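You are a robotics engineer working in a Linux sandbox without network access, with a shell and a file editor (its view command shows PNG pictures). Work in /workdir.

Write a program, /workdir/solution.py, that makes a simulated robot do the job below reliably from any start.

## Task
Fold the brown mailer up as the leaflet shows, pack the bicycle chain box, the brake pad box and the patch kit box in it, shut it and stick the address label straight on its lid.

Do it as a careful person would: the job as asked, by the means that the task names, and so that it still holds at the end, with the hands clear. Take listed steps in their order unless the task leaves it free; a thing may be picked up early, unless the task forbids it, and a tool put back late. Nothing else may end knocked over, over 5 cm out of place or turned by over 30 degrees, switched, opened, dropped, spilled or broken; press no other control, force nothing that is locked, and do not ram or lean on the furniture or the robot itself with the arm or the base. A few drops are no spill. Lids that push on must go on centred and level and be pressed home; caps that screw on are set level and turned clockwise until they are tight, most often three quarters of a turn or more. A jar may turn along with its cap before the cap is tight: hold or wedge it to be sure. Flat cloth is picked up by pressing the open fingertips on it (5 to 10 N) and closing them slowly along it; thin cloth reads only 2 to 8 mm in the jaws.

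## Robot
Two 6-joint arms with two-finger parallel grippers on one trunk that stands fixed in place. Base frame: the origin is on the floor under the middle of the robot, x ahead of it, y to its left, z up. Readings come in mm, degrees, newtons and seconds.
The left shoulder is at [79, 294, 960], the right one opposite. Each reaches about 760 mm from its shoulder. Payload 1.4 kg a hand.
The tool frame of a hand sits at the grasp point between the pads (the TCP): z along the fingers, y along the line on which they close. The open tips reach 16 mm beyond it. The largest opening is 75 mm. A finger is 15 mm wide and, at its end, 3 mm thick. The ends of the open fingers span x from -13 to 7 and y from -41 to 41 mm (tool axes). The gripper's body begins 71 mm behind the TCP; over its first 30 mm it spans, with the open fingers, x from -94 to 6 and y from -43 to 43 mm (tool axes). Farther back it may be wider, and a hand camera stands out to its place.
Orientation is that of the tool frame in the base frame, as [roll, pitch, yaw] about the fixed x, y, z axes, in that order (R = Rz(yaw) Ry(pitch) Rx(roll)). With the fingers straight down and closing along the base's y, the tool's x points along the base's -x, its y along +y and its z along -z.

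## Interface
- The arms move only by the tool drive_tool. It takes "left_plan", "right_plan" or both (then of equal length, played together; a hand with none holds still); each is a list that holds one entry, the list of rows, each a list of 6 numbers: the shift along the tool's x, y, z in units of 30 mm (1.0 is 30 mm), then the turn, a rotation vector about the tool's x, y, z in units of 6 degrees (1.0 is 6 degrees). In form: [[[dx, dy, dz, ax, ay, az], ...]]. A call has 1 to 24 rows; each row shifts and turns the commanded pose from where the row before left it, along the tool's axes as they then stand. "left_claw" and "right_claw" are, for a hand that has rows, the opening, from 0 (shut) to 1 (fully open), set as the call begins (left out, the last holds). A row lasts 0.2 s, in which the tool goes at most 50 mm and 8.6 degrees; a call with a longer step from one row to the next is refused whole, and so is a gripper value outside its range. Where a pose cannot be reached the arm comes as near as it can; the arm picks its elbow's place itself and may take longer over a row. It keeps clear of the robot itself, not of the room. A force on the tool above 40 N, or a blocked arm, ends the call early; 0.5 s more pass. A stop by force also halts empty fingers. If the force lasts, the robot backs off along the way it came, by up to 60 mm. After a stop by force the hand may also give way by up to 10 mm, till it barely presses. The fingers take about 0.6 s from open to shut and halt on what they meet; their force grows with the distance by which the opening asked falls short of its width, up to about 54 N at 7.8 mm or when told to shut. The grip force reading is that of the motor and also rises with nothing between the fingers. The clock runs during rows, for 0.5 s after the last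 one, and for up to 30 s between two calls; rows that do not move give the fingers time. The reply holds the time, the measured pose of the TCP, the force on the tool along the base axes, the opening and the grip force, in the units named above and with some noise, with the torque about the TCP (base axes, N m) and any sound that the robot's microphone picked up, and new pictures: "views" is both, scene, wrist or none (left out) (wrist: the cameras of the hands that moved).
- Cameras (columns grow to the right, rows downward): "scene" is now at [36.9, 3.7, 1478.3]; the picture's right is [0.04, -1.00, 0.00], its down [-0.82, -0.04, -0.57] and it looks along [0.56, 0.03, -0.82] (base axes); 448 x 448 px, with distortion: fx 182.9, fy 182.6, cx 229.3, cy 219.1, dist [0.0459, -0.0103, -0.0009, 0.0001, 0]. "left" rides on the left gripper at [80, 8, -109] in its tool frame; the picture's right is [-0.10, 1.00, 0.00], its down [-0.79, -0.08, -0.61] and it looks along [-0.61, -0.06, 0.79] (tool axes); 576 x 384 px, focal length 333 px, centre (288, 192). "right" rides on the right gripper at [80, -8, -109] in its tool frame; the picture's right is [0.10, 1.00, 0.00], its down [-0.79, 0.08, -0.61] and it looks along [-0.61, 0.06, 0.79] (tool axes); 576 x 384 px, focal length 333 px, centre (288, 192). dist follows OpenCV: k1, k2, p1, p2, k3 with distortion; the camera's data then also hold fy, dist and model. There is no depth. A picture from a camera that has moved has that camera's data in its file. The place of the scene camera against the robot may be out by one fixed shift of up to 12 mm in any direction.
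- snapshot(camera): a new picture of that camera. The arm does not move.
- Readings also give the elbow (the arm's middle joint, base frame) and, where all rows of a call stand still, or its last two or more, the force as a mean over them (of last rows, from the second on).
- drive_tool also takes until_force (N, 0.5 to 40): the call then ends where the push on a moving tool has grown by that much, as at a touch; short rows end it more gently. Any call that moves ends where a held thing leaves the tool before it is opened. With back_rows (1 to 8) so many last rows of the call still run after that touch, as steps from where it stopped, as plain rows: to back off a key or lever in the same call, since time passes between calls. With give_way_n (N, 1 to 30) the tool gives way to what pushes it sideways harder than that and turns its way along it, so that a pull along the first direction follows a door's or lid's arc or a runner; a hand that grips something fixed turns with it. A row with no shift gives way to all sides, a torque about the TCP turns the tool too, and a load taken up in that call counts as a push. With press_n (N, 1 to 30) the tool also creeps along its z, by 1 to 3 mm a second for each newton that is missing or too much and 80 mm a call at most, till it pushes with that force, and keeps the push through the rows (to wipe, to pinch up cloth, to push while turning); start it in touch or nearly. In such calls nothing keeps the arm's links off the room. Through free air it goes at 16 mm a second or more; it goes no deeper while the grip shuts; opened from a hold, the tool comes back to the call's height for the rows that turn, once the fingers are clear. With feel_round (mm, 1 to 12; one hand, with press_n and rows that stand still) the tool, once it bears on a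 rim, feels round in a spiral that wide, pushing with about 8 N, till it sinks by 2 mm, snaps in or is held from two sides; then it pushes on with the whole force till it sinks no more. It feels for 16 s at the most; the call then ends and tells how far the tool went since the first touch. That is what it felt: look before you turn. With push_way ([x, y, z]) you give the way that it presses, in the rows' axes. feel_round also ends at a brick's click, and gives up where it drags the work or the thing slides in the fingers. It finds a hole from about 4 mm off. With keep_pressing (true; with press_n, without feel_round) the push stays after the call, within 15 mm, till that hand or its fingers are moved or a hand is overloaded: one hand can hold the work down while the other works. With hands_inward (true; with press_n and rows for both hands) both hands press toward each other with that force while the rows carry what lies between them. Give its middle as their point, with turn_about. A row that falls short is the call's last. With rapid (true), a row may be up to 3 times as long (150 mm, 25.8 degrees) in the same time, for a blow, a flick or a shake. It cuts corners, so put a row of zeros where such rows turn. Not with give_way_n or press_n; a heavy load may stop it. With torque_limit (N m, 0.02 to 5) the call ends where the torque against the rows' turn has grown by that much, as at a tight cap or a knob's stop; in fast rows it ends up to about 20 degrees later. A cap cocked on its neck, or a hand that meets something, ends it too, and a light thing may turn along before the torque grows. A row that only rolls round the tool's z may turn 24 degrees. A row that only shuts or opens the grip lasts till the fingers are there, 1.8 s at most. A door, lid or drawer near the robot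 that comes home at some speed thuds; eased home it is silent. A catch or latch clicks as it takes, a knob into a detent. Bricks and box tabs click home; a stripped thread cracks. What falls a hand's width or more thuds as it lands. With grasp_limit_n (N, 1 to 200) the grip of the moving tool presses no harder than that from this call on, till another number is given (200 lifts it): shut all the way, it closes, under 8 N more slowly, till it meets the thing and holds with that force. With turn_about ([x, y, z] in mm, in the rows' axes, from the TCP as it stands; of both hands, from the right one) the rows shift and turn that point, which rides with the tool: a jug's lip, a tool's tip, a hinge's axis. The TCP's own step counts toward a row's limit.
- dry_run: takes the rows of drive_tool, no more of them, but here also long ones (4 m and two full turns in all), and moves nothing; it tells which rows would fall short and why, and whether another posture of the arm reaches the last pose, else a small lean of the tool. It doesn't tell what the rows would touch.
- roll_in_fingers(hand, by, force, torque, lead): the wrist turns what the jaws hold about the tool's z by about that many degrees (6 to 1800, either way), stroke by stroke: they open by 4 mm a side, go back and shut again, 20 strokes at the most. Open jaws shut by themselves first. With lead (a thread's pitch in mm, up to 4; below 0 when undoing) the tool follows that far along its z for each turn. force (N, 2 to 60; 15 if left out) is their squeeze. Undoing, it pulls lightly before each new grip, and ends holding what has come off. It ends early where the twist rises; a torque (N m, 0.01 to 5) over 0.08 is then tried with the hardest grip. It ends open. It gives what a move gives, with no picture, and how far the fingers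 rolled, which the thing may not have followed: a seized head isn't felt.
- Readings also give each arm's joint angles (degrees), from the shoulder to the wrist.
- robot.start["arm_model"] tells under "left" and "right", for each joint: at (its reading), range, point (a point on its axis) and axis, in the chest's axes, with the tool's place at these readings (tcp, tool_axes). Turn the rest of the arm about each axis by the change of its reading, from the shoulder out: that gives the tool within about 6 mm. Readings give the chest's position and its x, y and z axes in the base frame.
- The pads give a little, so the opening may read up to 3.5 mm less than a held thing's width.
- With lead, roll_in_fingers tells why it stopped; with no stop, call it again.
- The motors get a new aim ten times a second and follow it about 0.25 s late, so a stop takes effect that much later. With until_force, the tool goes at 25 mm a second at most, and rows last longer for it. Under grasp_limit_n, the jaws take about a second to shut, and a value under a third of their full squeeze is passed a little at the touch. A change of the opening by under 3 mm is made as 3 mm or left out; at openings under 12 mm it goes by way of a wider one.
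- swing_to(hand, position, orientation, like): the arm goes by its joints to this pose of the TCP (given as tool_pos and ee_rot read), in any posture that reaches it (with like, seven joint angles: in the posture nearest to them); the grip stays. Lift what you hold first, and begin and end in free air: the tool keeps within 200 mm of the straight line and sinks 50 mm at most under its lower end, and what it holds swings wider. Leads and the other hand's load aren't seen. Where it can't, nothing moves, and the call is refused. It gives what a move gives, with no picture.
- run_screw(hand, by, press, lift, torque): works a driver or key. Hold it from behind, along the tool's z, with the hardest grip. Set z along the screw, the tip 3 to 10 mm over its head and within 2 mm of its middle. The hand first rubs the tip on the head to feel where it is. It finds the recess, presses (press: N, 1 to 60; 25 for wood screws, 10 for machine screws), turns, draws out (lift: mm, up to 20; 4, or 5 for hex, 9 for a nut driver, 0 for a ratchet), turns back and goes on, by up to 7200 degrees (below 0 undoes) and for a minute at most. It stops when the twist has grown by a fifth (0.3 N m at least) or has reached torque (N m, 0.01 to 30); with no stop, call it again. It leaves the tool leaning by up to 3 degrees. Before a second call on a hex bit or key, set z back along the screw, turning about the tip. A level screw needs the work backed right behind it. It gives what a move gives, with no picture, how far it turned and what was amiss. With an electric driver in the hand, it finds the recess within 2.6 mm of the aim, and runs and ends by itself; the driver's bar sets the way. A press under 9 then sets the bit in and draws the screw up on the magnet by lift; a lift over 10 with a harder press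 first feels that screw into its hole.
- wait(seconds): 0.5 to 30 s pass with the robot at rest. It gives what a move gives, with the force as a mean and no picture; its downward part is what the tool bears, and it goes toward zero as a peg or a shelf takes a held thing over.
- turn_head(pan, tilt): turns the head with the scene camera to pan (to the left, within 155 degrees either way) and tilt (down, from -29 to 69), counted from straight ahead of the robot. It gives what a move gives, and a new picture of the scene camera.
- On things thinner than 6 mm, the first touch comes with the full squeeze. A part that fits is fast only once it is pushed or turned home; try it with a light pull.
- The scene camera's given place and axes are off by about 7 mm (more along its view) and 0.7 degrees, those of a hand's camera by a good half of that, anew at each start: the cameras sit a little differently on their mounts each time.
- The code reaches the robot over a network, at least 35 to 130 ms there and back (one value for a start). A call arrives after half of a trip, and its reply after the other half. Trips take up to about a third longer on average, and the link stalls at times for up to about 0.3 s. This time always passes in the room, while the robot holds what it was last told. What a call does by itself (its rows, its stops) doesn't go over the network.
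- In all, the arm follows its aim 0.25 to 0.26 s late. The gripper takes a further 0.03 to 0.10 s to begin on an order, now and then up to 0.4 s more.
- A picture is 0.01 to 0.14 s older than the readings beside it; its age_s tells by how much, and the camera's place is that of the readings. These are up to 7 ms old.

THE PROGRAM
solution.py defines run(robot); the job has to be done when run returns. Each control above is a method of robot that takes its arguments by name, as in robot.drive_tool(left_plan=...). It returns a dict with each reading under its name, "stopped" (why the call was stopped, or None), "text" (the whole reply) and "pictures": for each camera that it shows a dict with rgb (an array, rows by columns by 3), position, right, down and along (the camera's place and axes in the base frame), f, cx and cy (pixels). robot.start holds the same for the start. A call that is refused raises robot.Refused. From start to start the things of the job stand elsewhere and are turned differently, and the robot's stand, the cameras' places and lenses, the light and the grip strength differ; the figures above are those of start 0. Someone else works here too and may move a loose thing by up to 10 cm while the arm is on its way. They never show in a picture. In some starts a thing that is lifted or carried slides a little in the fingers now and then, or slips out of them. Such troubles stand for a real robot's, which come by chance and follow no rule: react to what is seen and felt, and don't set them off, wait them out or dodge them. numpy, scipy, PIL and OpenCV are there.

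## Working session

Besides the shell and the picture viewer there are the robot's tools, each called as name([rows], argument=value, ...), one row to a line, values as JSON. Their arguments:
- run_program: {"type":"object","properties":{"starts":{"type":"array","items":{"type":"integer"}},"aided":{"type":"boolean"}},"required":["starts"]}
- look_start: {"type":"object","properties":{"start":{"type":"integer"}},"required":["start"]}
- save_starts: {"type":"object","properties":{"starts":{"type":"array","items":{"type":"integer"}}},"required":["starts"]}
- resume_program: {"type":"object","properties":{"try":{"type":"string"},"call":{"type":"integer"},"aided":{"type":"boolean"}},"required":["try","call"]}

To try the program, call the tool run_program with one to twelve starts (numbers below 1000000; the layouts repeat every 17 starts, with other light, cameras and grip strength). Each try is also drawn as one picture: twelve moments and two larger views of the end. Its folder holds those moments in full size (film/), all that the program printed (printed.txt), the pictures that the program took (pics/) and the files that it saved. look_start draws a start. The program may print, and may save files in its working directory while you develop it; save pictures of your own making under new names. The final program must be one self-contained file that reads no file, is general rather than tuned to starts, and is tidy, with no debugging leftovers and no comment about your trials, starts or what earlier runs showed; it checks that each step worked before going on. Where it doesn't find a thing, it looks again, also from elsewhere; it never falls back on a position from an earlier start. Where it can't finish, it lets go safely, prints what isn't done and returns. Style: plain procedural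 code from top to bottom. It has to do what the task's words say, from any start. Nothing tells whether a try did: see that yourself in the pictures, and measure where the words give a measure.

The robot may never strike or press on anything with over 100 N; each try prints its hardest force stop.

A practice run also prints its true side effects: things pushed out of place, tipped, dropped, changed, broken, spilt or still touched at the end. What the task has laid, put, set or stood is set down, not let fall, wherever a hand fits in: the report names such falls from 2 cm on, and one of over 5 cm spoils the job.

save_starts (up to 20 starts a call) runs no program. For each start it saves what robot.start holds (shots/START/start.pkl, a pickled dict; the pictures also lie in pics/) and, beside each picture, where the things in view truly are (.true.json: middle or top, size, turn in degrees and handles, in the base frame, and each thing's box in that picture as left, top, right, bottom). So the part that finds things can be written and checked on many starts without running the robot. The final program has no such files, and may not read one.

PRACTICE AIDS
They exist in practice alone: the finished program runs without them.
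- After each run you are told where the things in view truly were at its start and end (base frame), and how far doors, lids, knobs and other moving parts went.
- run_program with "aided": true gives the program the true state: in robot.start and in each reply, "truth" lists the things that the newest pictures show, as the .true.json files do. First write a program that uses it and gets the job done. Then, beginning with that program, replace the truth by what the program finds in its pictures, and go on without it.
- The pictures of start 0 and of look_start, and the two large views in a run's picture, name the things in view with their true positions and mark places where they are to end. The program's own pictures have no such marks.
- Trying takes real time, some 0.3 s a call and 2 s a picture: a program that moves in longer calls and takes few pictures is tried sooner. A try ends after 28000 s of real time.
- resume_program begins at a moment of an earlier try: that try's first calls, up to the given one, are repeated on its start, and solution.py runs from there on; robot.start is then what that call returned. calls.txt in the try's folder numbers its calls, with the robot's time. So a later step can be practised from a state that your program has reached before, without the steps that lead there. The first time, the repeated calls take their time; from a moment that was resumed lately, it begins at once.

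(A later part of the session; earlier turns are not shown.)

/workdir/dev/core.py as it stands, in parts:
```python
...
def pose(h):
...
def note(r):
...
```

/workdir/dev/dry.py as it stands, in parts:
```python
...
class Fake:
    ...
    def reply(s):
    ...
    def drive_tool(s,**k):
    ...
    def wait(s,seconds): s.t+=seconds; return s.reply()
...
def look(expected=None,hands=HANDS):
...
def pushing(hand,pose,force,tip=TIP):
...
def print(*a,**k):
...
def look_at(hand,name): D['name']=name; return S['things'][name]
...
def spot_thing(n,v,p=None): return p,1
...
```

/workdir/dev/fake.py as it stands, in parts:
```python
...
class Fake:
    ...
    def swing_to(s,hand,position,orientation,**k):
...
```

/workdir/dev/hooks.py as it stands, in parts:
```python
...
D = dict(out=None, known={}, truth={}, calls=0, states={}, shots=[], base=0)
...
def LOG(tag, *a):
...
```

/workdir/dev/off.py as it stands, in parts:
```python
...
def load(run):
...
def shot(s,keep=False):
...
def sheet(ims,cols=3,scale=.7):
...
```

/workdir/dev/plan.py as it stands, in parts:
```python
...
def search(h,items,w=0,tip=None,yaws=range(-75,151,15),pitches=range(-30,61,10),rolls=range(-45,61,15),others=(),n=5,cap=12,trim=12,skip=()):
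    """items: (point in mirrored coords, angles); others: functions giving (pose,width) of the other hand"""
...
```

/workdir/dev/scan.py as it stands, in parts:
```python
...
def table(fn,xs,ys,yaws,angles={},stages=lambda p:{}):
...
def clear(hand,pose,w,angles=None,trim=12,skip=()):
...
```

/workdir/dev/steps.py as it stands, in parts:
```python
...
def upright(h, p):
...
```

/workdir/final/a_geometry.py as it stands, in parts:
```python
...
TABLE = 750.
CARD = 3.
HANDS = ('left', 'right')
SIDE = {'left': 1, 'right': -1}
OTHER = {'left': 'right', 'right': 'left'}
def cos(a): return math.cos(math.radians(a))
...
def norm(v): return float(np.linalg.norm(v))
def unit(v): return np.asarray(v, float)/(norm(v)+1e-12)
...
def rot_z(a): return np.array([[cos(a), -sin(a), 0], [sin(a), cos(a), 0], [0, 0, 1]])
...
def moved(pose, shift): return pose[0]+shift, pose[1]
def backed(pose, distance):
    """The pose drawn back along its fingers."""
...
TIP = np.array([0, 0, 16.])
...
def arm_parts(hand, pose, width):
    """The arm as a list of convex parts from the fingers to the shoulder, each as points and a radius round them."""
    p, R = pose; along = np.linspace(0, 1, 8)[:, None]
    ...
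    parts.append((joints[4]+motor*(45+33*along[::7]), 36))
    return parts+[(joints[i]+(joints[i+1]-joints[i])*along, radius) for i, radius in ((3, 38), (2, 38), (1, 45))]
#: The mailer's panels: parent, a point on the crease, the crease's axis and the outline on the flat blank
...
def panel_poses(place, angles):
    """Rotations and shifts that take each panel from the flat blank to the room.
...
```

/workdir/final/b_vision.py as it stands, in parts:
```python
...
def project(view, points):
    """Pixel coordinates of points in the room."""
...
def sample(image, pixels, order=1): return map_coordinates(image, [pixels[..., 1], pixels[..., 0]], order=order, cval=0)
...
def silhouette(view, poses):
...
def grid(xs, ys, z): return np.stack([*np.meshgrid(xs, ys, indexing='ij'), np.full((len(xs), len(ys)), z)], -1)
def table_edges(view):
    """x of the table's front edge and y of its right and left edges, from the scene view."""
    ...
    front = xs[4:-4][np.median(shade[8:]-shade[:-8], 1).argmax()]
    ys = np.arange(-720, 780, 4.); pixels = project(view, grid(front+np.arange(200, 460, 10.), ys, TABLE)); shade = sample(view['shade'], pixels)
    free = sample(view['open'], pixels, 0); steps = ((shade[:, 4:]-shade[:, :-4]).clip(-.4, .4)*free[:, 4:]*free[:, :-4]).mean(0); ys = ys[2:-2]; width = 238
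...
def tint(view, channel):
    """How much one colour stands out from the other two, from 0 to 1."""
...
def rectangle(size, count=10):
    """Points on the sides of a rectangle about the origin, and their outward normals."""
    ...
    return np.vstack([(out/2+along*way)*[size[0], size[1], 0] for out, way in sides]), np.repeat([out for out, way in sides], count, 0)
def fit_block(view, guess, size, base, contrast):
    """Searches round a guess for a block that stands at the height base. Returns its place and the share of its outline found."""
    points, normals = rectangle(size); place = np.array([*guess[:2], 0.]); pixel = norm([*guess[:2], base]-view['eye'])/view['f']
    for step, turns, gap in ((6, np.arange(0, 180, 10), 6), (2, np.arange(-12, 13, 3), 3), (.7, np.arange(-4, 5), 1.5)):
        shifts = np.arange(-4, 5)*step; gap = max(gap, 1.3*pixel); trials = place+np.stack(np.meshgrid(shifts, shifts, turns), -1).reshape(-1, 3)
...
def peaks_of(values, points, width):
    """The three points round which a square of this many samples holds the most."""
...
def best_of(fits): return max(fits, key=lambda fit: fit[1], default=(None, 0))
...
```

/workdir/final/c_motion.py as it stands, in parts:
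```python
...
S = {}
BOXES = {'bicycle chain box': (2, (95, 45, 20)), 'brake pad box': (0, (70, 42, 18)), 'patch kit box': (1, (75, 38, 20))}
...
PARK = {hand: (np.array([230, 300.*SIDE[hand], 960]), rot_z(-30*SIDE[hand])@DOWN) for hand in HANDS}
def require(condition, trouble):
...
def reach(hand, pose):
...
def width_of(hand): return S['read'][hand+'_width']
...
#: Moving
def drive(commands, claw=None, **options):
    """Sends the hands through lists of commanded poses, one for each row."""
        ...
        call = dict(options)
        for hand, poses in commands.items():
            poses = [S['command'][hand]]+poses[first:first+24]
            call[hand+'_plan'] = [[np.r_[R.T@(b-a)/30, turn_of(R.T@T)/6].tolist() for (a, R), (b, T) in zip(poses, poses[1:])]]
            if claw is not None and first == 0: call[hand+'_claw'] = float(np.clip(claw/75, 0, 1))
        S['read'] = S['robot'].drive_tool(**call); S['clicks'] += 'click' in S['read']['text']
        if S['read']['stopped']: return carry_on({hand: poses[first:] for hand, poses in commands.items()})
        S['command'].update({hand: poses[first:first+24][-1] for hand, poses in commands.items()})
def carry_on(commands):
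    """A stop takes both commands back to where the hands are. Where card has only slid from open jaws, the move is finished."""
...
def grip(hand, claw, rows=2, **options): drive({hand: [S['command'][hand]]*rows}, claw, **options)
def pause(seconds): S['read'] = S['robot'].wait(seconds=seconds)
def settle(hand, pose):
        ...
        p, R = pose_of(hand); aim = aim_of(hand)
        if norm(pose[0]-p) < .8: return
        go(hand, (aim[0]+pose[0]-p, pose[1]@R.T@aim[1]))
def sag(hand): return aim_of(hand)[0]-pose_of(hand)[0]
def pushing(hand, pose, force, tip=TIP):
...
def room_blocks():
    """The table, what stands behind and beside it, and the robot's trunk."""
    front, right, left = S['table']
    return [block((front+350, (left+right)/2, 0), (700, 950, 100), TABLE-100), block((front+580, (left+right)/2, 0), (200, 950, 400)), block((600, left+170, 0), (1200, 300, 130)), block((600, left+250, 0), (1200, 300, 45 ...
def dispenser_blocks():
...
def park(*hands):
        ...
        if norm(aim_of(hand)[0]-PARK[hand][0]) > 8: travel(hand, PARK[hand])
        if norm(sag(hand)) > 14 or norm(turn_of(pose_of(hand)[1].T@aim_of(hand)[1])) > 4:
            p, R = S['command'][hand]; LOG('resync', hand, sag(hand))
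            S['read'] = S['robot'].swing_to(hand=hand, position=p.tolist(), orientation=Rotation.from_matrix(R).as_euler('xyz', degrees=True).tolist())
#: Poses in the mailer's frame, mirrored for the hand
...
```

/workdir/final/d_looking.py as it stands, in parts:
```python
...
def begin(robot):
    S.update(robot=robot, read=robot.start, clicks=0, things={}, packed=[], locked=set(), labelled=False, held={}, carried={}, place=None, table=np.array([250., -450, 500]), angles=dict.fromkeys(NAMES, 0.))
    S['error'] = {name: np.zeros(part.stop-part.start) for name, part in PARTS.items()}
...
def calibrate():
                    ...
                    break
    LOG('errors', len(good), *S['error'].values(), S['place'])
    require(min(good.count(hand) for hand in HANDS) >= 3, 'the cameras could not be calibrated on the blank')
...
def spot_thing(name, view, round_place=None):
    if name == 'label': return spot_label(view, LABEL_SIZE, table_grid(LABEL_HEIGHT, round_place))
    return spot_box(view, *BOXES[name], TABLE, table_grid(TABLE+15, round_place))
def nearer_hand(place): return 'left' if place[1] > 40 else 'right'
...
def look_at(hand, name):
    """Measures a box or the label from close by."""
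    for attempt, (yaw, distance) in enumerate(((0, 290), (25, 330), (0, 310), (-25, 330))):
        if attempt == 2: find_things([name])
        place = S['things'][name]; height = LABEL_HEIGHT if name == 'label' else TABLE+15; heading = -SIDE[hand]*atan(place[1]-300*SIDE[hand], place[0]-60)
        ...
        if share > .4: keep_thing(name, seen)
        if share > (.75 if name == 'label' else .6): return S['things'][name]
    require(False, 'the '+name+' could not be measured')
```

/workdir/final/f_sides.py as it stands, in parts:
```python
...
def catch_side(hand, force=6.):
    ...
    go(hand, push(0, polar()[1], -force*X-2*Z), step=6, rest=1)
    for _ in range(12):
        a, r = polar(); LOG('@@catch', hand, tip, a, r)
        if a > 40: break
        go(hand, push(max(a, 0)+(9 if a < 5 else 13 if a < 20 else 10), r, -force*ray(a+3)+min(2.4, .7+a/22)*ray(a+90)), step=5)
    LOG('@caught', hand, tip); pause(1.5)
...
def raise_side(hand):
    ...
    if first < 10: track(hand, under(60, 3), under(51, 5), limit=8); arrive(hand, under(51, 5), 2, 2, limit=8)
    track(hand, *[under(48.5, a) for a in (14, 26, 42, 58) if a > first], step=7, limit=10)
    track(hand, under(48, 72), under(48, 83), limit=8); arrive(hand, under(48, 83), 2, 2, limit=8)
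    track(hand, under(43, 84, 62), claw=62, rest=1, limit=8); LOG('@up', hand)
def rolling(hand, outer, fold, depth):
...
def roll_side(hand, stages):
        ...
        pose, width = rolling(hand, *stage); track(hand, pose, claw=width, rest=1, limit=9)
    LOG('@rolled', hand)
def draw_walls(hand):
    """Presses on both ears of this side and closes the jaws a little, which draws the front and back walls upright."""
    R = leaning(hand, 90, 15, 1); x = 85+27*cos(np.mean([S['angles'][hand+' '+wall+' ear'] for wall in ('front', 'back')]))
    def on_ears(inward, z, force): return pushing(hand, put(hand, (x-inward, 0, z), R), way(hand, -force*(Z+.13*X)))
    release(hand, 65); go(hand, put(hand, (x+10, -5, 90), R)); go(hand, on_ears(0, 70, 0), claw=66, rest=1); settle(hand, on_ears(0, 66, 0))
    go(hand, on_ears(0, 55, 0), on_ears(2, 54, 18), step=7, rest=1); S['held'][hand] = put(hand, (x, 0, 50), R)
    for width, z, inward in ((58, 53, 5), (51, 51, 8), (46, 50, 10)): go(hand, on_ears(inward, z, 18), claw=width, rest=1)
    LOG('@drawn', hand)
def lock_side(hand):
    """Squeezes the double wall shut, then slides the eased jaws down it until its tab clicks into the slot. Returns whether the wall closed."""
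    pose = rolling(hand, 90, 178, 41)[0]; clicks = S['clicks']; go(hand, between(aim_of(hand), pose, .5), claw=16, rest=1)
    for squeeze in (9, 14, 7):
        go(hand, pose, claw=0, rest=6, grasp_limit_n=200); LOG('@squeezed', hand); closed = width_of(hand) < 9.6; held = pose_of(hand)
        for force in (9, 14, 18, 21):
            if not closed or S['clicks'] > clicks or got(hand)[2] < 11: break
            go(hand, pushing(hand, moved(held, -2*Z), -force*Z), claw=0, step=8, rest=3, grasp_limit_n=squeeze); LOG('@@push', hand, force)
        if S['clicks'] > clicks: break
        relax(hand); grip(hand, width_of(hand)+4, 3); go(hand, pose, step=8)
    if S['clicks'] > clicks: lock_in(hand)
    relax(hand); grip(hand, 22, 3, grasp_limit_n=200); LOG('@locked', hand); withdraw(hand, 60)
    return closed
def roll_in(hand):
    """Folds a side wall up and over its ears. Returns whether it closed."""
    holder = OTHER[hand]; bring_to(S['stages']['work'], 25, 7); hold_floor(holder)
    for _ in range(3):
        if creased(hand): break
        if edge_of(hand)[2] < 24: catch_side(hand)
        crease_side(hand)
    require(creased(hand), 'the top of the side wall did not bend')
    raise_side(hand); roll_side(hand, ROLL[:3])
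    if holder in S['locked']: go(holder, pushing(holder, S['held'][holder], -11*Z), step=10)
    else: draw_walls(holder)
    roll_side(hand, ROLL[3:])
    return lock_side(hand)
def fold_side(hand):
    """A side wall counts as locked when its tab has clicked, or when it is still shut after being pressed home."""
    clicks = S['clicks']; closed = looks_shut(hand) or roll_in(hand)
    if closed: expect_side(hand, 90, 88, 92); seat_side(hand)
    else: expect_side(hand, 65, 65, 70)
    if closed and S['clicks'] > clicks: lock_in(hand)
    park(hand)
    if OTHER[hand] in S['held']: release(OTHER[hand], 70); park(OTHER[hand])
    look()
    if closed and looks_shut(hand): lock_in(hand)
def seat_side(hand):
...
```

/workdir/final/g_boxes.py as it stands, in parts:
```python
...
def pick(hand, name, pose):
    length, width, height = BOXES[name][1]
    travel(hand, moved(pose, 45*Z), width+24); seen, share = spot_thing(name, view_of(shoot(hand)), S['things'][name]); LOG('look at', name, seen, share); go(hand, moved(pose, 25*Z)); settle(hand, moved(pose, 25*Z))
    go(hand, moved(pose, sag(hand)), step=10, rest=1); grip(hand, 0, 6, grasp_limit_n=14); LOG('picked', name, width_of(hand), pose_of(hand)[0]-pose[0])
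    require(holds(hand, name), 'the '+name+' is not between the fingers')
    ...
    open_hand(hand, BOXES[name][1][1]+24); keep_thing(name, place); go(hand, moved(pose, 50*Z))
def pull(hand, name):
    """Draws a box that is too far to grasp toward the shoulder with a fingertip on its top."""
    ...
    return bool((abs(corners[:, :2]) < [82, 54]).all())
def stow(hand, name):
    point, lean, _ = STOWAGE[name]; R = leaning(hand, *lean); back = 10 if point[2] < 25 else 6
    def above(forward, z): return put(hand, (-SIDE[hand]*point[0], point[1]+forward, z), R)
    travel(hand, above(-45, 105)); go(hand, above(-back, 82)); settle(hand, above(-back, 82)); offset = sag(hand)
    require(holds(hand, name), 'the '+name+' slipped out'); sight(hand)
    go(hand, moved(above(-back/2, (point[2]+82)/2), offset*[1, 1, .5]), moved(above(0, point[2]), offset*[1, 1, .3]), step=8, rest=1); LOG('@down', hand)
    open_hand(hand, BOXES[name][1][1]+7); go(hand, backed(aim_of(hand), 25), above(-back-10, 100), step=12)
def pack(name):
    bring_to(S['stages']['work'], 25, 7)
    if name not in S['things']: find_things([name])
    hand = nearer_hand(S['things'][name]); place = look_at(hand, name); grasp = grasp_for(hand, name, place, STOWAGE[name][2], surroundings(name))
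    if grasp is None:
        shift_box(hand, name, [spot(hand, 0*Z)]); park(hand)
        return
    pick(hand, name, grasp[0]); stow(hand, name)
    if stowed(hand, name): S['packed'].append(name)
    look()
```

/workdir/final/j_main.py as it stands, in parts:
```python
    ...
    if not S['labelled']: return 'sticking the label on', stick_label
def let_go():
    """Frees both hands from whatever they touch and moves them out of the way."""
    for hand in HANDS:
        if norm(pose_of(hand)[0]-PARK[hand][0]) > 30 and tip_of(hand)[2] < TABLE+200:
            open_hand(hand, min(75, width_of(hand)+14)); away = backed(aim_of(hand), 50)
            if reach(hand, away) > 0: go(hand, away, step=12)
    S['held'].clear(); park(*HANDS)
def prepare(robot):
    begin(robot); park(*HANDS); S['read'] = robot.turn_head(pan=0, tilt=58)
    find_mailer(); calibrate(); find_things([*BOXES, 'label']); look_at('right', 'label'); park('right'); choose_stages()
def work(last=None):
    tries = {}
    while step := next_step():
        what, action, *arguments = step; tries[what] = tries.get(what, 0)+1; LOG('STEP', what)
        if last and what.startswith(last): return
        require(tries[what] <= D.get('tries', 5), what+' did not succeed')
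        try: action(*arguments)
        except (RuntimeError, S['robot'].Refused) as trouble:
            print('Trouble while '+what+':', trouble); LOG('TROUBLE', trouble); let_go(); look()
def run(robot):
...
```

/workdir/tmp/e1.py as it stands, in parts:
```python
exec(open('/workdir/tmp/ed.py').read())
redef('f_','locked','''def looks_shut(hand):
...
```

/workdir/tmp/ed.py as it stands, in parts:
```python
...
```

View /workdir/tmp/a.png

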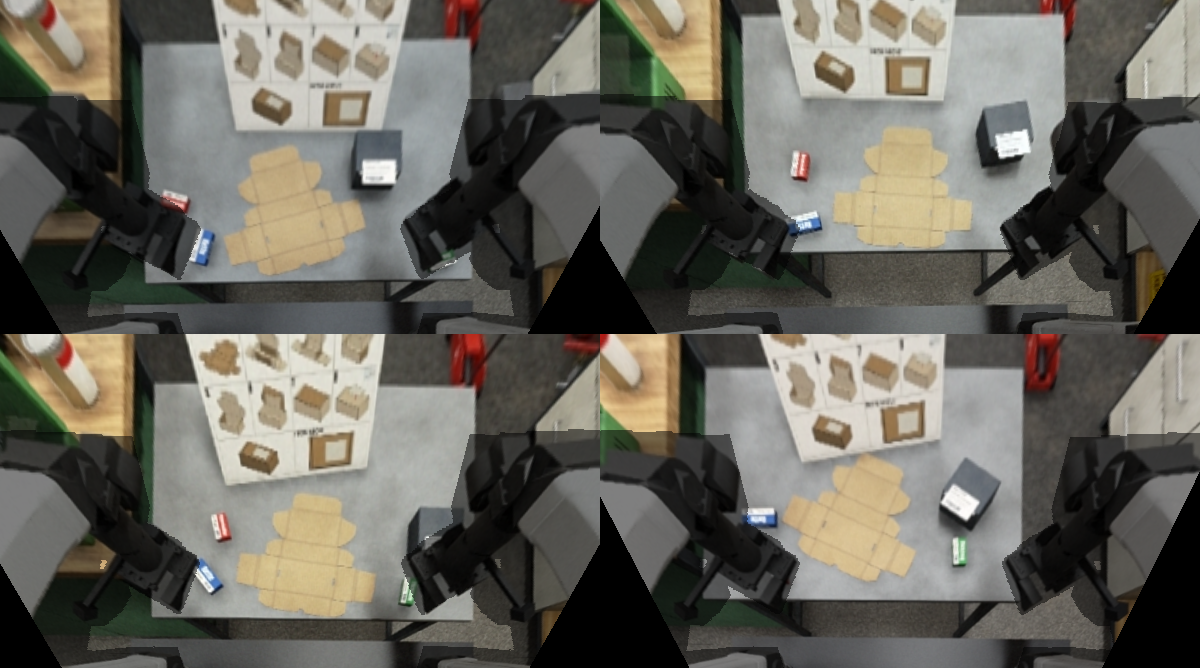

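```bash
cd /workdir && cat > tmp/e.py <<'E'
exec(open('/workdir/tmp/ed.py').read())
rep('b_',"grid(front+np.arange(200, 460, 10.), ys, TABLE)","grid(front+np.arange(400, 690, 10.), ys, TABLE)")
rep('b_',"ys = np.arange(-720, 780, 4.)","ys = np.arange(-640, 700, 4.)")
E
python3 tmp/e.py; cat > tmp/q.py <<'E'
exec(open('/workdir/dev/off.py').read())
EDGES=[350,250,350,350,300,300,350,250,300,300,300,300,300,300,250,300,300]; RIGHTS=[-500,-510,-500,-350,-500,-360,-425,-510,-408,-350,-480,-420,-400,-350,-510,-545,-412]
for r in sorted(glob.glob('/workdir/runs/08[3-6]*')):
    n=int(r.split('start')[1]); load(r.split('/')[-1]); ss=[s for s in D['Sh'] if s['camera']=='scene' and s['call']<12]
    if ss: print(n,table_edges(view_of(shot(ss[0])))[:2]-[EDGES[n%17],RIGHTS[n%17]],end='; ')
print()
class R: pass
for n in list(range(17))+list(range(100,120)):
    st=pickle.load(open(f'/workdir/shots/{n}/start.pkl','rb')); r=R(); r.start=st; begin(r)
    v=view_of(dict(st['pictures']['scene'],camera='scene',arms={h:(read_pose(h),width_of(h)) for h in HANDS}))
    print(n,table_edges(v)[:2]-[EDGES[n%17],RIGHTS[n%17]],end='; ')
E
python3 tmp/q.py
```

```text
1 [ 0. -6.]; 15 [-4. -3.]; 6 [14. -7.]; 9 [  6. -22.]; 0 [ 0. 52.]; 15 [-4. -3.]; 7 [22. 14.]; 1 [ 0. -6.]; 12 [2. 0.]; 14 [10. 26.]; 2 [ 0. 16.]; 5 [ 10. -40.]; 9 [  6. -22.]; 
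0 [   0. -128.]; 1 [  0. 222.]; 2 [  2. 224.]; 3 [12.  2.]; 4 [  -8. -128.]; 5 [  12. -264.]; 6 [14. 37.]; 7 [20. 46.]; 8 [-6.  4.]; 9 [   6. -254.]; 10 [  6. 136.]; 11 [14.  8.]; 12 [   2. -216.]; 13 [  2. -18.]; 14 [ 10. 234.]; 15 [ -4. 221.]; 16 [0. 0.]; 100 [  6. 281.]; 101 [-6. 16.]; 102 [   4. -128.]; 103 [ -4. 238.]; 104 [ 4. -4.]; 105 [  8. -34.]; 106 [  6. 208.]; 107 [   2. -172.]; 108 [ 14. -11.]; 109 [  0. 246.]; 110 [18.  8.]; 111 [   0. -246.]; 112 [-10. -12.]; 113 [   6. -180.]; 114 [  14. -200.]; 115 [ 10. -26.]; 116 [ -6. 246.]; 117 [  0. 241.]; 118 [0. 0.]; 119 [  -4. -132.]; 
```

```bash
cd /workdir && cat > tmp/e.py <<'E'
exec(open('/workdir/tmp/ed.py').read())
redef('b_','table_edges','''
def table_edges(view):
    """x of the table's front edge and y of its right and left edges, from the scene view. Beyond all three it is darker."""
    xs = np.arange(150, 460, 2.); shade = sample(view['shade'], project(view, grid(xs, np.arange(-200, 260, 10.), TABLE)))
    front = xs[4:-4][np.median(shade[8:]-shade[:-8], 1).argmax()]
    ys = np.arange(-640, 700, 4.); pixels = project(view, grid(front+np.arange(20, 690, 10.), ys, TABLE)); shade = sample(view['shade'], pixels)
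    free = sample(view['open'], pixels, 0); free = free[:, 5:]*free[:, :-5]; steps = ((shade[:, 5:]-shade[:, :-5]).clip(-1, 1)*free).sum(0)/(free.sum(0)+5); rising, falling = steps[:-238], -steps[238:]
    right = ys[(np.minimum(rising, falling)+.2*(rising+falling)).argmax()]+10
    return np.array([front, right, right+950])
''')
E
python3 tmp/e.py; python3 tmp/q.py
```

```text
1 [ 0. -8.]; 15 [-4. -5.]; 6 [14. -5.]; 9 [  6. -16.]; 0 [ 0. 58.]; 15 [-4. -5.]; 7 [22. -4.]; 1 [ 0. -8.]; 12 [2. 2.]; 14 [10. 32.]; 2 [ 0. 14.]; 5 [ 10. -38.]; 9 [  6. -16.]; 
0 [ 0. 50.]; 1 [  0. 220.]; 2 [  2. 226.]; 3 [12.  0.]; 4 [ -8. 158.]; 5 [ 12. -38.]; 6 [14. 31.]; 7 [20.  0.]; 8 [-6.  6.]; 9 [  6. -20.]; 10 [   6. -150.]; 11 [14. 22.]; 12 [ 2. -6.]; 13 [  2. -16.]; 14 [10. 32.]; 15 [-4. -5.]; 16 [0. 2.]; 100 [  6. -17.]; 101 [-6. 14.]; 102 [ 4. 38.]; 103 [-4.  4.]; 104 [ 4. -6.]; 105 [  8. -28.]; 106 [ 6. 42.]; 107 [   2. -234.]; 108 [14. -5.]; 109 [ 0. 20.]; 110 [18.  6.]; 111 [ 0. -8.]; 112 [-10. -18.]; 113 [ 6. 14.]; 114 [  14. -110.]; 115 [10. -4.]; 116 [-6.  4.]; 117 [ 0. -5.]; 118 [0. 6.]; 119 [  -4. -130.]; 
```

```bash
cd /workdir && cat > tmp/q2.py <<'E'
exec(open('/workdir/dev/off.py').read())
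class R: pass
ims=[]
def show(v):
    t=table_edges(v); pts=grid(np.arange(1100,100,-4.),np.arange(800,-800,-4.),TABLE); px=project(v,pts)
    im=np.stack([sample(v['rgb'][...,c].astype(float),px) for c in (2,1,0)],-1).astype(np.uint8); im[sample(v['open'],px,0)==0]//=2
    cv2.rectangle(im,(int((800-t[2])/4),int((400-t[0])/4)),(int((800-t[1])/4),int((1100-t[0])/4)),(0,0,255),1); ims.append(im)
for n in (1,2,4,10,107,114,119):
    st=pickle.load(open(f'/workdir/shots/{n}/start.pkl','rb')); r=R(); r.start=st; begin(r)
    show(view_of(dict(st['pictures']['scene'],camera='scene',arms={h:(read_pose(h),width_of(h)) for h in HANDS})))
for r in ('084_start0','086_start5'):
    load(r); show(view_of(shot([s for s in D['Sh'] if s['camera']=='scene'][0])))
sheet(ims,3,1)
E
python3 tmp/q2.py
```

```text
(no output)
```

View /workdir/tmp/a.png

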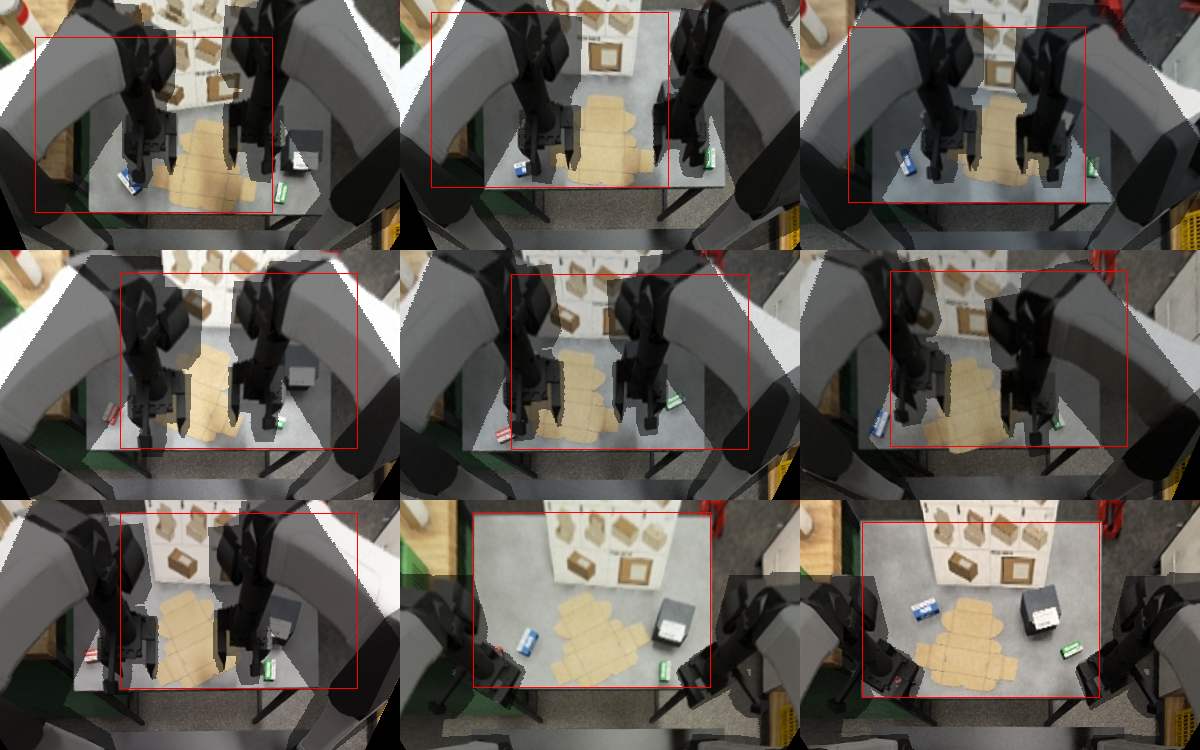

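```bash
cd /workdir && cp -r final tmp/final_086 && cat > tmp/e.py <<'E'
exec(open('/workdir/tmp/ed.py').read())
# geometry
rep('a_',"return parts+[(joints[i]+(joints[i+1]-joints[i])*along, radius) for i, radius in ((3, 38), (2, 38), (1, 45))]","return parts+[(joints[i]+(joints[j]-joints[i])*along*share, radius) for i, j, share, radius in ((3, 4, 1, 38), (2, 3, 1, 38), (2, 1, .55, 45))]")
rep('a_',"from the fingers to the shoulder, each","from the fingers to the upper arm, each")
# motion
rep('c_',"        S['read'] = S['robot'].drive_tool(**call); S['clicks'] += 'click' in S['read']['text']\n","        note(S['robot'].drive_tool(**call))\n")
rep('c_',"        S['command'].update({hand: poses[first:first+24][-1] for hand, poses in commands.items()})\n","""        for hand, poses in commands.items():
            short = re.search(hand+r' hand out of reach.*?short by ([\\d.]+) mm', S['read']['text']); reached = not short or float(short[1]) < 8
            S['command'][hand] = poses[first:first+24][-1] if reached else read_pose(hand)
            if short: S['astray'].add(hand)
            require(reached, 'the '+hand+' arm fell short')
""")
rep('c_',"def drive(commands,","def note(reply): S['read'] = reply; S['clicks'] += 'click' in reply['text']\ndef drive(commands,")
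rep('c_',"def pause(seconds): S['read'] = S['robot'].wait(seconds=seconds)","def pause(seconds): note(S['robot'].wait(seconds=seconds))")
rep('c_',"        if norm(pose[0]-p) < .8: return\n","        if norm(pose[0]-p) < .8: return\n        require(norm(aim[0]-p) < 40, 'something is in the way of the '+hand+' arm')\n")
rep('c_','''and the robot's trunk."""''','''and the robot's own body."""''')
rep('c_',"block((0, 0, 0), (160, 160, 1500), 0)]","*[block((0, 0, 0), size, 0) for size in ((160, 160, 1500), (340, 850, 858), (220, 620, 990))]]")
rep('c_',"        if norm(sag(hand)) > 14 or","        if hand in S['astray'] or norm(sag(hand)) > 14 or")
rep('c_',"LOG('resync', hand, sag(hand))","LOG('resync', hand, sag(hand)); S['astray'].discard(hand)")
rep('c_',"S['read'] = S['robot'].swing_to(hand=hand, position=p.tolist(), orientation=Rotation.from_matrix(R).as_euler('xyz', degrees=True).tolist())","note(S['robot'].swing_to(hand=hand, position=p.tolist(), orientation=Rotation.from_matrix(R).as_euler('xyz', degrees=True).tolist(), like=S['read'][hand+'_joint angles']))")
# looking
rep('d_',"locked=set(),","locked=set(), astray=set(),")
rep('d_',"    LOG('errors', len(good)","    S['table'] = table_edges(view_of(shots[-1])); LOG('table', S['table']); LOG('errors', len(good)")
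redef('d_','sight','''
def sight(hand, shift=1.):
    """Checks from close by that the mailer lies within about shift of where it was seen, and refines where the hand is against it."""
    view = view_of(shoot(hand)); poses = panel_poses(S['place'], S['angles']); inside = view['card'][silhouette(view, poses) > 0]
    share, count = observe([view], S['place'], S['angles'], (shift, shift, shift/2), doubts(2., 2.*(S['angles']['floor'] > 1)), (int(10+2*shift), 9, 6, 4, 3), .65); LOG('sight', hand, share, count)
    require(share > .3 or count < 40 or (inside < 0).mean() < .15, 'the mailer is not where it was seen')
''')
rep('d_',"        if share > (.75 if name == 'label' else .6): return","        if share > (.75 if name == 'label' else .6) and norm((seen-place)[:2]) < 45: return")
rep('d_',"((0, 290), (25, 330), (0, 310), (-25, 330))):\n        if attempt == 2:","((0, 290), (25, 330), (0, 310), (-25, 330), (10, 350))):\n        if attempt == 2:")
# vision
rep('b_','''def fit_block(view, guess, size, base, contrast):
    """Searches round a guess for a block that stands at the height base. Returns its place and the share of its outline found."""
    points, normals = rectangle(size); place = np.array([*guess[:2], 0.]); pixel = norm([*guess[:2], base]-view['eye'])/view['f']
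    for step, turns, gap in ((6, np.arange(0, 180, 10), 6), (2, np.arange(-12, 13, 3), 3), (.7, np.arange(-4, 5), 1.5)):''','''def fit_block(view, guess, size, base, contrast, known=False):
    """Searches round a guess, closely if it is known well, for a block that stands at the height base.

    Returns its place and the share of its outline found."""
    points, normals = rectangle(size); place = np.array([*guess[:2], guess[2]*known]); pixel = norm([*guess[:2], base]-view['eye'])/view['f']
    for step, turns, gap in ((6, np.arange(0, 180, 10), 6), (2, np.arange(-12, 13, 3), 3), (.7, np.arange(-4, 5), 1.5))[known:]:''')
redef('b_','spot_box','''
def box_contrast(view, channel):
    """A function that tells how far a box's colour or its white stripe ends between pairs of pixels."""
    colour = tint(view, channel)*view['open']
    def contrast(inner, outer):
        white = (sample(view['shade'], inner)-sample(view['shade'], outer))/.15
        return np.maximum(sample(colour, inner), white.clip(0, .9)*(sample(view['brown'], inner) < .05))-sample(colour, outer)
    return contrast
def spot_box(view, channel, size, points):
    """A coloured box on the table among the points: its place and the share of its outline found."""
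    peaks = peaks_of(sample(tint(view, channel)*view['open'], project(view, points)), points, 14)
    return best_of(fit_block(view, peak, size, TABLE, box_contrast(view, channel)) for peak in peaks)
''')
rep('d_',"spot_box(view, *BOXES[name], TABLE, table_grid","spot_box(view, *BOXES[name], table_grid")
E
python3 tmp/e.py; cat > tmp/q.py <<'E'
exec(open('/workdir/dev/off.py').read())
for r in sorted(glob.glob('/workdir/runs/08[4-6]*')):
    load(r.split('/')[-1])
    for s in D['Sh']:
        if 'pick' in s['by']:
            v=view_of(shot(s)); p=tip_of(s['camera']); name=min([n for n in S['things'] if n in BOXES],key=lambda n:norm((S['things'][n]-p)[:2])); pl=S['things'][name]; ch,size=BOXES[name]; c=box_contrast(v,ch)
            f,sh=fit_block(v,pl,size,TABLE,c,True); T=rot_z(pl[2])
            print(r[-8:],s['call'],name[:5],f-pl,'%.2f'%sh,['%.2f'%fit_block(v,pl+T@d,size,TABLE,c,True)[1] for d in (18*X,-18*X,35*X,18*Y,-18*Y,30*Z)])
E
python3 tmp/q.py
```

```text
6_start1 59 bicyc [-1.9 -0.2  0.8] 0.82 ['0.75', '0.46', '0.57', '0.43', '0.32', '0.34']
6_start1 80 brake [-0.7  1.2 -0.2] 0.87 ['0.49', '0.47', '0.41', '0.49', '0.58', '0.31']
6_start1 689 bicyc [-2.  -2.1  0. ] 0.86 ['0.52', '0.57', '0.39', '0.33', '0.51', '0.33']
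6_start1 719 brake [ 1.1 -0.3  1.6] 0.81 ['0.53', '0.61', '0.45', '0.47', '0.53', '0.42']
6_start1 750 patch [ 2.2  0.1 -0.6] 0.82 ['0.81', '0.56', '0.66', '0.32', '0.55', '0.39']
6_start1 771 patch [ 0.9  0.4 -0.9] 0.82 ['0.81', '0.57', '0.47', '0.34', '0.51', '0.39']
_start12 58 patch [-2.2 -0.7  0.1] 0.82 ['0.61', '0.44', '0.55', '0.40', '0.42', '0.38']
_start14 89 bicyc [-0.9  1.6  0.7] 0.86 ['0.44', '0.56', '0.38', '0.38', '0.49', '0.35']
_start14 110 brake [ 1.  -1.1 -0.9] 0.79 ['0.55', '0.50', '0.55', '0.44', '0.49', '0.36']
6_start5 58 brake [-1.  -1.9 -0.4] 0.96 ['0.48', '0.53', '0.41', '0.60', '0.52', '0.35']
6_start5 500 bicyc [-1.1 -3.4 -1. ] 0.80 ['0.44', '0.52', '0.39', '0.29', '0.47', '0.25']
6_start5 531 brake [5.9 9.9 6.8] 0.23 ['0.24', '0.28', '0.24', '0.18', '0.28', '0.19']
6_start5 558 brake [ 3.8 -1.  -0.1] 0.70 ['0.38', '0.43', '0.35', '0.48', '0.41', '0.34']
6_start5 589 patch [0.2 4.5 0.4] 0.83 ['0.62', '0.77', '0.42', '0.38', '0.38', '0.36']
6_start9 59 brake [-0.8  0.8  0.1] 0.96 ['0.48', '0.44', '0.45', '0.56', '0.52', '0.38']
6_start9 80 patch [ 0.5 -0.8 -0.2] 0.83 ['0.56', '0.66', '0.49', '0.59', '0.39', '0.38']
```

```bash
cd /workdir && cat > tmp/e.py <<'E'
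exec(open('/workdir/tmp/ed.py').read())
rep('f_',"""    for _ in range(12):
        a, r = polar(); LOG('@@catch', hand, tip, a, r)
        if a > 40: break
        go(hand, push(max(a, 0)+(9 if a < 5 else 13 if a < 20 else 10), r, -force*ray(a+3)+min(2.4, .7+a/22)*ray(a+90)), step=5)""","""    for nudge in range(12):
        a, r = polar(); LOG('@@catch', hand, tip, a, r); harder = 1+.08*max(0, nudge-4)
        if a > 40: break
        go(hand, push(max(a, 0)+(9 if a < 5 else 13 if a < 20 else 10), r, harder*(-force*ray(a+3)+min(2.4, .7+a/22)*ray(a+90))), step=5)""")
rep('f_',"""    track(hand, *[under(48.5, a) for a in (14, 26, 42, 58) if a > first], step=7, limit=10)
    track(hand, under(48, 72), under(48, 83), limit=8); arrive(hand, under(48, 83), 2, 2, limit=8)
    track(hand, under(43, 84, 62), claw=62, rest=1, limit=8); LOG('@up', hand)""","""    track(hand, *[under(r, a) for r, a in ((48.5, 14), (47.5, 26), (46, 42), (43.5, 58)) if a > first], step=7, limit=10)
    track(hand, under(41, 72), under(41, 83), limit=8); arrive(hand, under(41, 83), 2, 2, limit=8)
    track(hand, under(40, 84, 62), claw=62, rest=1, limit=8); LOG('@up', hand)""")
rep('f_',"""    LOG('@rolled', hand)""","""    LOG('@rolled', hand); require(tip_of(hand)[2] < (pose[0]+pose[1]@TIP)[2]+12, 'the fingers are caught on top of the side wall')""")
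redef('f_','draw_walls','''
def draw_walls(hand):
    """Presses on both ears of this side and closes the jaws a little, which draws the front and back walls upright."""
    R = leaning(hand, 90, 15, 1); x = 86.5+27*cos(np.mean([S['angles'][hand+' '+wall+' ear'] for wall in ('front', 'back')]))
    def on_ears(inward, z, force=0): return pushing(hand, put(hand, (x-inward, 0, z), R), way(hand, -force*(Z+.07*X)))
    relax(OTHER[hand]); release(hand, 65)
    for aside in (0, 5, -5):
        go(hand, on_ears(-8, 85), claw=66, rest=1); sight(hand, 3); go(hand, on_ears(aside, 70), rest=1); settle(hand, on_ears(aside, 66))
        go(hand, on_ears(aside, 55), on_ears(aside+2, 54, 18), step=7, rest=1); LOG('@@ears', hand)
        if got(hand)[2] > 42: break
        relax(hand); go(hand, moved(aim_of(hand), (80-got(hand)[2])*Z), step=12)
    require(got(hand)[2] > 42, 'the fingers missed the ears')
    for width, z, inward in ((58, 53, 5), (51, 51, 8), (46, 50, 10)): go(hand, on_ears(aside+inward, z, 18), claw=width, rest=1)
    S['held'][hand] = pose_of(hand); LOG('@drawn', hand)
''')
redef('f_','lock_side','''
def lock_side(hand):
    """Squeezes the double wall shut, then slides the eased jaws down it until its tab clicks into the slot."""
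    holder = OTHER[hand]; pose = rolling(hand, 90, 178, 41)[0]; clicks = S['clicks']
    grip(hand, 0, 5, grasp_limit_n=9); LOG('@@closed', hand)
    if holder in S['locked']: go(holder, moved(S['held'][holder], 10*Z), step=10)
    go(hand, pose, claw=0, rest=2, grasp_limit_n=25); LOG('@@closed', hand)
    for squeeze in (9, 14, 7):
        go(hand, pose, claw=0, rest=6, grasp_limit_n=200); LOG('@squeezed', hand); closed = width_of(hand) < 9.6; held = pose_of(hand)
        for force in (9, 14, 18, 21):
            if not closed or S['clicks'] > clicks or got(hand)[2] < 11: break
            go(hand, pushing(hand, moved(held, -2*Z), -force*Z), claw=0, step=8, rest=3, grasp_limit_n=squeeze); LOG('@@push', hand, force)
        relax(hand)
        if S['clicks'] > clicks: return lock_in(hand)
        grip(hand, width_of(hand)+4, 3); go(hand, pose, step=8)
def leave_side(hand):
    """Takes the fingers off a side wall. One that is not locked springs against them, so the other hand holds the floor down."""
    holder = OTHER[hand]; relax(hand)
    if hand not in S['locked'] and got(holder)[2] < 25: go(holder, pushing(holder, S['held'].get(holder, pose_of(holder)), -22*Z), step=10, rest=1)
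    elif hand not in S['locked']: relax(holder); S['held'][holder] = pose_of(holder); release(holder, 45); hold_floor(holder)
    grip(hand, max(width_of(hand), 22 if hand in S['locked'] else 36), 3, grasp_limit_n=200); LOG('@leaving', hand); withdraw(hand, 65)
def straddle(hand):
    """Lowers the parted fingers over a double wall that stands shut but is not locked."""
    pose = rolling(hand, 90, 178, 41)[0]
    travel(hand, backed(pose, 85), 34); sight(hand); go(hand, backed(pose, 66)); settle(hand, backed(pose, 66)); go(hand, pose, step=10, rest=1)
''')
redef('f_','roll_in','''
def crease_top(hand):
    for _ in range(3):
        if creased(hand): return
        if edge_of(hand)[2] < 24: catch_side(hand)
        crease_side(hand)
    require(creased(hand), 'the top of the side wall did not bend')
def roll_in(hand, standing):
    """Brings a side wall up and over its ears, unless it stands so already, and locks it."""
    holder = OTHER[hand]
    if standing: straddle(hand)
    else: raise_side(hand); roll_side(hand, ROLL[:3]); expect_side(hand, 90, 74, 34)
    if holder in S['locked']: go(holder, pushing(holder, S['held'][holder], -11*Z), step=10)
    else: draw_walls(holder)
    if not standing: roll_side(hand, ROLL[3:])
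    expect_side(hand, 90, 75, 100); lock_side(hand)
''')
redef('f_','fold_side','''
def fold_side(hand):
    """A side wall counts as locked when its tab has clicked, or when it stands shut after being locked twice."""
    holder = OTHER[hand]; bring_to(S['stages']['work'], 25, 7); standing = looks_shut(hand); hold_floor(holder); crease_top(hand)
    try: roll_in(hand, standing)
    finally: leave_side(hand)
    if hand in S['locked']: seat_side(hand)
    park(hand); release(holder, 70); park(holder); look()
    if standing and looks_shut(hand): lock_in(hand)
''')
rep('g_',"""    travel(hand, moved(pose, 45*Z), width+24); seen, share = spot_thing(name, view_of(shoot(hand)), S['things'][name]); LOG('look at', name, seen, share); go(hand, moved(pose, 25*Z)); settle(hand, moved(pose, 25*Z))
""","""    travel(hand, moved(pose, 45*Z), width+24); view = view_of(shoot(hand)); seen, share = fit_block(view, S['things'][name], BOXES[name][1], TABLE, box_contrast(view, BOXES[name][0]), True); LOG('look at', name, seen, share)
    require(share > .62, 'the '+name+' is not where it was seen')
    pose = moved(pose, (seen-S['things'][name])*[1, 1, 0]); keep_thing(name, seen); go(hand, moved(pose, 25*Z)); settle(hand, moved(pose, 25*Z))
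""")
redef('g_','stowed','''
def overhang(hand, name):
    """Looks into the mailer. Returns how far a box juts over its walls, as a shift in the room; None if it is not there."""
    channel, size = BOXES[name]; top = CARD+size[2]+20*(STOWAGE[name][0][2] > 25); points = grid(np.arange(-130, 131, 2.), np.arange(-90, 91, 2.), top)
    travel(hand, viewpoint(hand, spot('right', STOWAGE[name][0]), 10, 0, 0, 300), 0); view = view_of(shoot(hand))
    coloured = sample(tint(view, channel)*view['open'], project(view, spot('right', 0*Z)+points@axes_for('right').T)) > .6
    points = points[cv2.erode(coloured.astype(np.uint8), np.ones((2, 2))) > 0]
    if (abs(points[:, :2]) < [80, 48]).all(1).sum() < 40: return None
    low, high = np.percentile(points, (1, 99), axis=0); LOG('extent', name, len(points), low[:2], high[:2]); inside = np.array([82, 51, 99])
    return way('right', (high-inside).clip(0)+(low+inside).clip(None, 0))
''')
redef('g_','stow','''
def stow(hand, name):
    """Lowers a box into the mailer. Where it comes to lean on a wall, it is taken again and moved off that wall."""
    point, lean, _ = STOWAGE[name]; R = leaning(hand, *lean); back = 10 if point[2] < 25 else 6; width = BOXES[name][1][1]
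    def above(forward, z): return put(hand, (-SIDE[hand]*point[0], point[1]+forward, z), R)
    def leave(): LOG('@down', hand); open_hand(hand, width+7); go(hand, backed(aim_of(hand), 25), above(-back-10, 100), step=12)
    travel(hand, above(-45, 105)); go(hand, above(-back, 82)); settle(hand, above(-back, 82)); offset = sag(hand)
    require(holds(hand, name), 'the '+name+' slipped out'); sight(hand)
    go(hand, moved(above(-back/2, (point[2]+82)/2), offset*[1, 1, .5]), moved(above(0, point[2]), offset*[1, 1, .3]), step=8, rest=1); leave()
    for _ in range(3):
        jut = overhang(hand, name)
        if jut is None or norm(jut) < 1: return jut is not None
        travel(hand, above(-back-10, 100), width+12); go(hand, above(-back, 82)); settle(hand, above(-back, 82)); pose = above(0, point[2]+9)
        go(hand, pose, step=8, rest=1); grip(hand, 0, 6, grasp_limit_n=10); go(hand, moved(pose, -jut-9*unit(jut)), step=5, rest=2); leave()
    return True
''')
redef('g_','pack','''
def pack(name):
    bring_to(S['stages']['work'], 25, 7)
    if name not in S['things']:
        if overhang('left', name) is not None: return S['packed'].append(name)
        find_things([name])
    hand = nearer_hand(S['things'][name]); place = look_at(hand, name); grasp = grasp_for(hand, name, place, STOWAGE[name][2], surroundings(name))
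    if grasp is None:
        shift_box(hand, name, [spot(hand, 0*Z)]); park(hand)
        return
    pick(hand, name, grasp[0])
    if stow(hand, name): S['packed'].append(name)
    park(hand); look()
''')
redef('j_','let_go','''
def let_go():
    """Frees both hands from whatever they touch, the one that holds the mailer down last, and moves them out of the way."""
    for hand in sorted(HANDS, key=lambda hand: hand in S['held']):
        if norm(pose_of(hand)[0]-PARK[hand][0]) > 30 and tip_of(hand)[2] < TABLE+200:
            if hand in S['carried'] and holds(hand, S['carried'][hand]): put_away(hand)
            open_hand(hand, min(75, width_of(hand)+14*(width_of(hand) > 1))); away = backed(aim_of(hand), 50)
            if reach(hand, away) > 0: go(hand, away, step=12)
        S['load'][hand] = np.zeros((0, 3)); S['carried'].pop(hand, None)
    S['held'].clear(); park(*HANDS)
def recover():
    """Lets go and measures the mailer anew."""
    for attempts_left in (2, 1, 0):
        try:
            let_go(); look()
            return
        except Exception as trouble:
            LOG('TROUBLE', 'recovering', trouble); require(attempts_left, str(trouble))
''')
rep('g_',"def pull(hand, name):",'''def put_away(hand):
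    """Sets the box in the hand down on a free part of the table."""
    name = S['carried'][hand]; lean = math.degrees(math.acos(-pose_of(hand)[1][2, 2])); S['things'][name] = np.array([420, 300*SIDE[hand], 0.])
    goal = free_place(hand, name, lean, [spot(hand, 0*Z)]); S['things'].pop(name)
    if goal: set_down(hand, name, *goal)
def pull(hand, name):''')
rep('j_',"""        except (RuntimeError, S['robot'].Refused) as trouble:
            print('Trouble while '+what+':', trouble); LOG('TROUBLE', trouble); let_go(); look()""","""        except Exception as trouble:
            print('Trouble while '+what+':', trouble); LOG('TROUBLE', trouble); recover()""")
rep('j_',"require(tries[what] <= D.get('tries', 5),","require(tries[what] <= D.get('tries', 6)+3*what.startswith(('moving', 'packing')),")
E
python3 tmp/e.py; sed -n 60,200p dev/dry.py; cat dry_all.sh
```

```text
def pushing(hand,pose,force,tip=TIP):
    r=reach(hand,real_pushing(hand,pose,force,tip))
    if r<0: S['robot'].warn('pushlimit '+hand[0],r)
    return pose
def print(*a,**k):
    if not str(a[0]).startswith('Trouble'): __builtins__['print'](*a,**k) if isinstance(__builtins__,dict) else __builtins__.print(*a,**k)
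def look_at(hand,name): D['name']=name; return S['things'][name]
def shoot(h): return None
def view_of(s): return None
def spot_thing(n,v,p=None): return p,1
def see_label(pivot,hangs): return (1 if len(hangs)>1 or D.get('laid') else 0),label_goal(),10
def stowed(hand,name): park(hand); return True
def LOG(tag,*a):
    if tag=='TROUBLE': D['ev'].append('TROUBLE %s %s'%([(f.name,f.lineno) for f in traceback.extract_tb(a[0].__traceback__)[1:4]],a[0])); raise KeyError('stop')
    if tag=='route' and a[2]<6: D['ev'].append('route %s %s %s %d'%(traceback.extract_stack()[-4].name,a[0],[int(i) for i in a[1]],a[2]))
    if tag=='@laid': D['laid']=1
    if tag=='stages': D['ev'].append('y%d'%a[1][1])
    if tag in('shift','pull','pitch'): D['ev'].append(tag+' '+' '.join(fmt(x.round() if isinstance(x,np.ndarray) else x)[:40].replace('bicycle ','').replace(' box','') for x in a))
def dry(s,first=None,last=None,stages=None):
    st=pickle.load(open(f'/workdir/shots/{s}/start.pkl','rb')); F=Fake(st); begin(F); T=truths(s); S['place']=T['brown mailer']; S['place'][2]=wrap(S['place'][2]+90)-90; D['ev']=[]; D['laid']=0; D['tries']=4
    S['table']=np.array([EDGES[s],RIGHTS[s],RIGHTS[s]+950.])
    for n in BOXES: keep_thing(n,T[n])
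    keep_thing('label',T['address label']); choose_stages(); S['stages'].update(stages or {})
    try:
        park(*HANDS)
        if first: first(); F.seen={}
        work(last)
    except KeyError as e: pass
    except Exception as e: D['ev'].append('CRASH %s %r'%([(f.name,f.lineno) for f in traceback.extract_tb(sys.exc_info()[2])[-4:]],e))
    return F
def report(s,F):
    print('==',s,'calls',F.n,'t',round(F.t),{k:v.round().astype(int).tolist() for k,v in S['stages'].items()} if D.get('showstages') else '',' | '.join(D['ev'])); print('   ','; '.join('%s %s %d%s'%(*k,v[0],' '+v[1] if v[1] else '') for k,v in F.seen.items()),flush=True)
if __name__=='__main__' and len(sys.argv)>1:
    for s in map(int,sys.argv[1].split(',')): report(s,dry(s,last=sys.argv[2] if len(sys.argv)>2 else None))
cd /workdir; (python3 dev/dry.py 0,1,2,3,4,5,6,7,8 $1 > tmp/d1.txt &  python3 dev/dry.py 9,10,11,12,13,14,15,16 $1 > tmp/d2.txt; wait) ; cat tmp/d1.txt tmp/d2.txt | sed -E 's/\. / /g; s/\.\]/]/g; s/ +/ /g; s/ pad| kit//g; s/\[ /[/g' | grep -v '^ *$' | cut -c1-450
```

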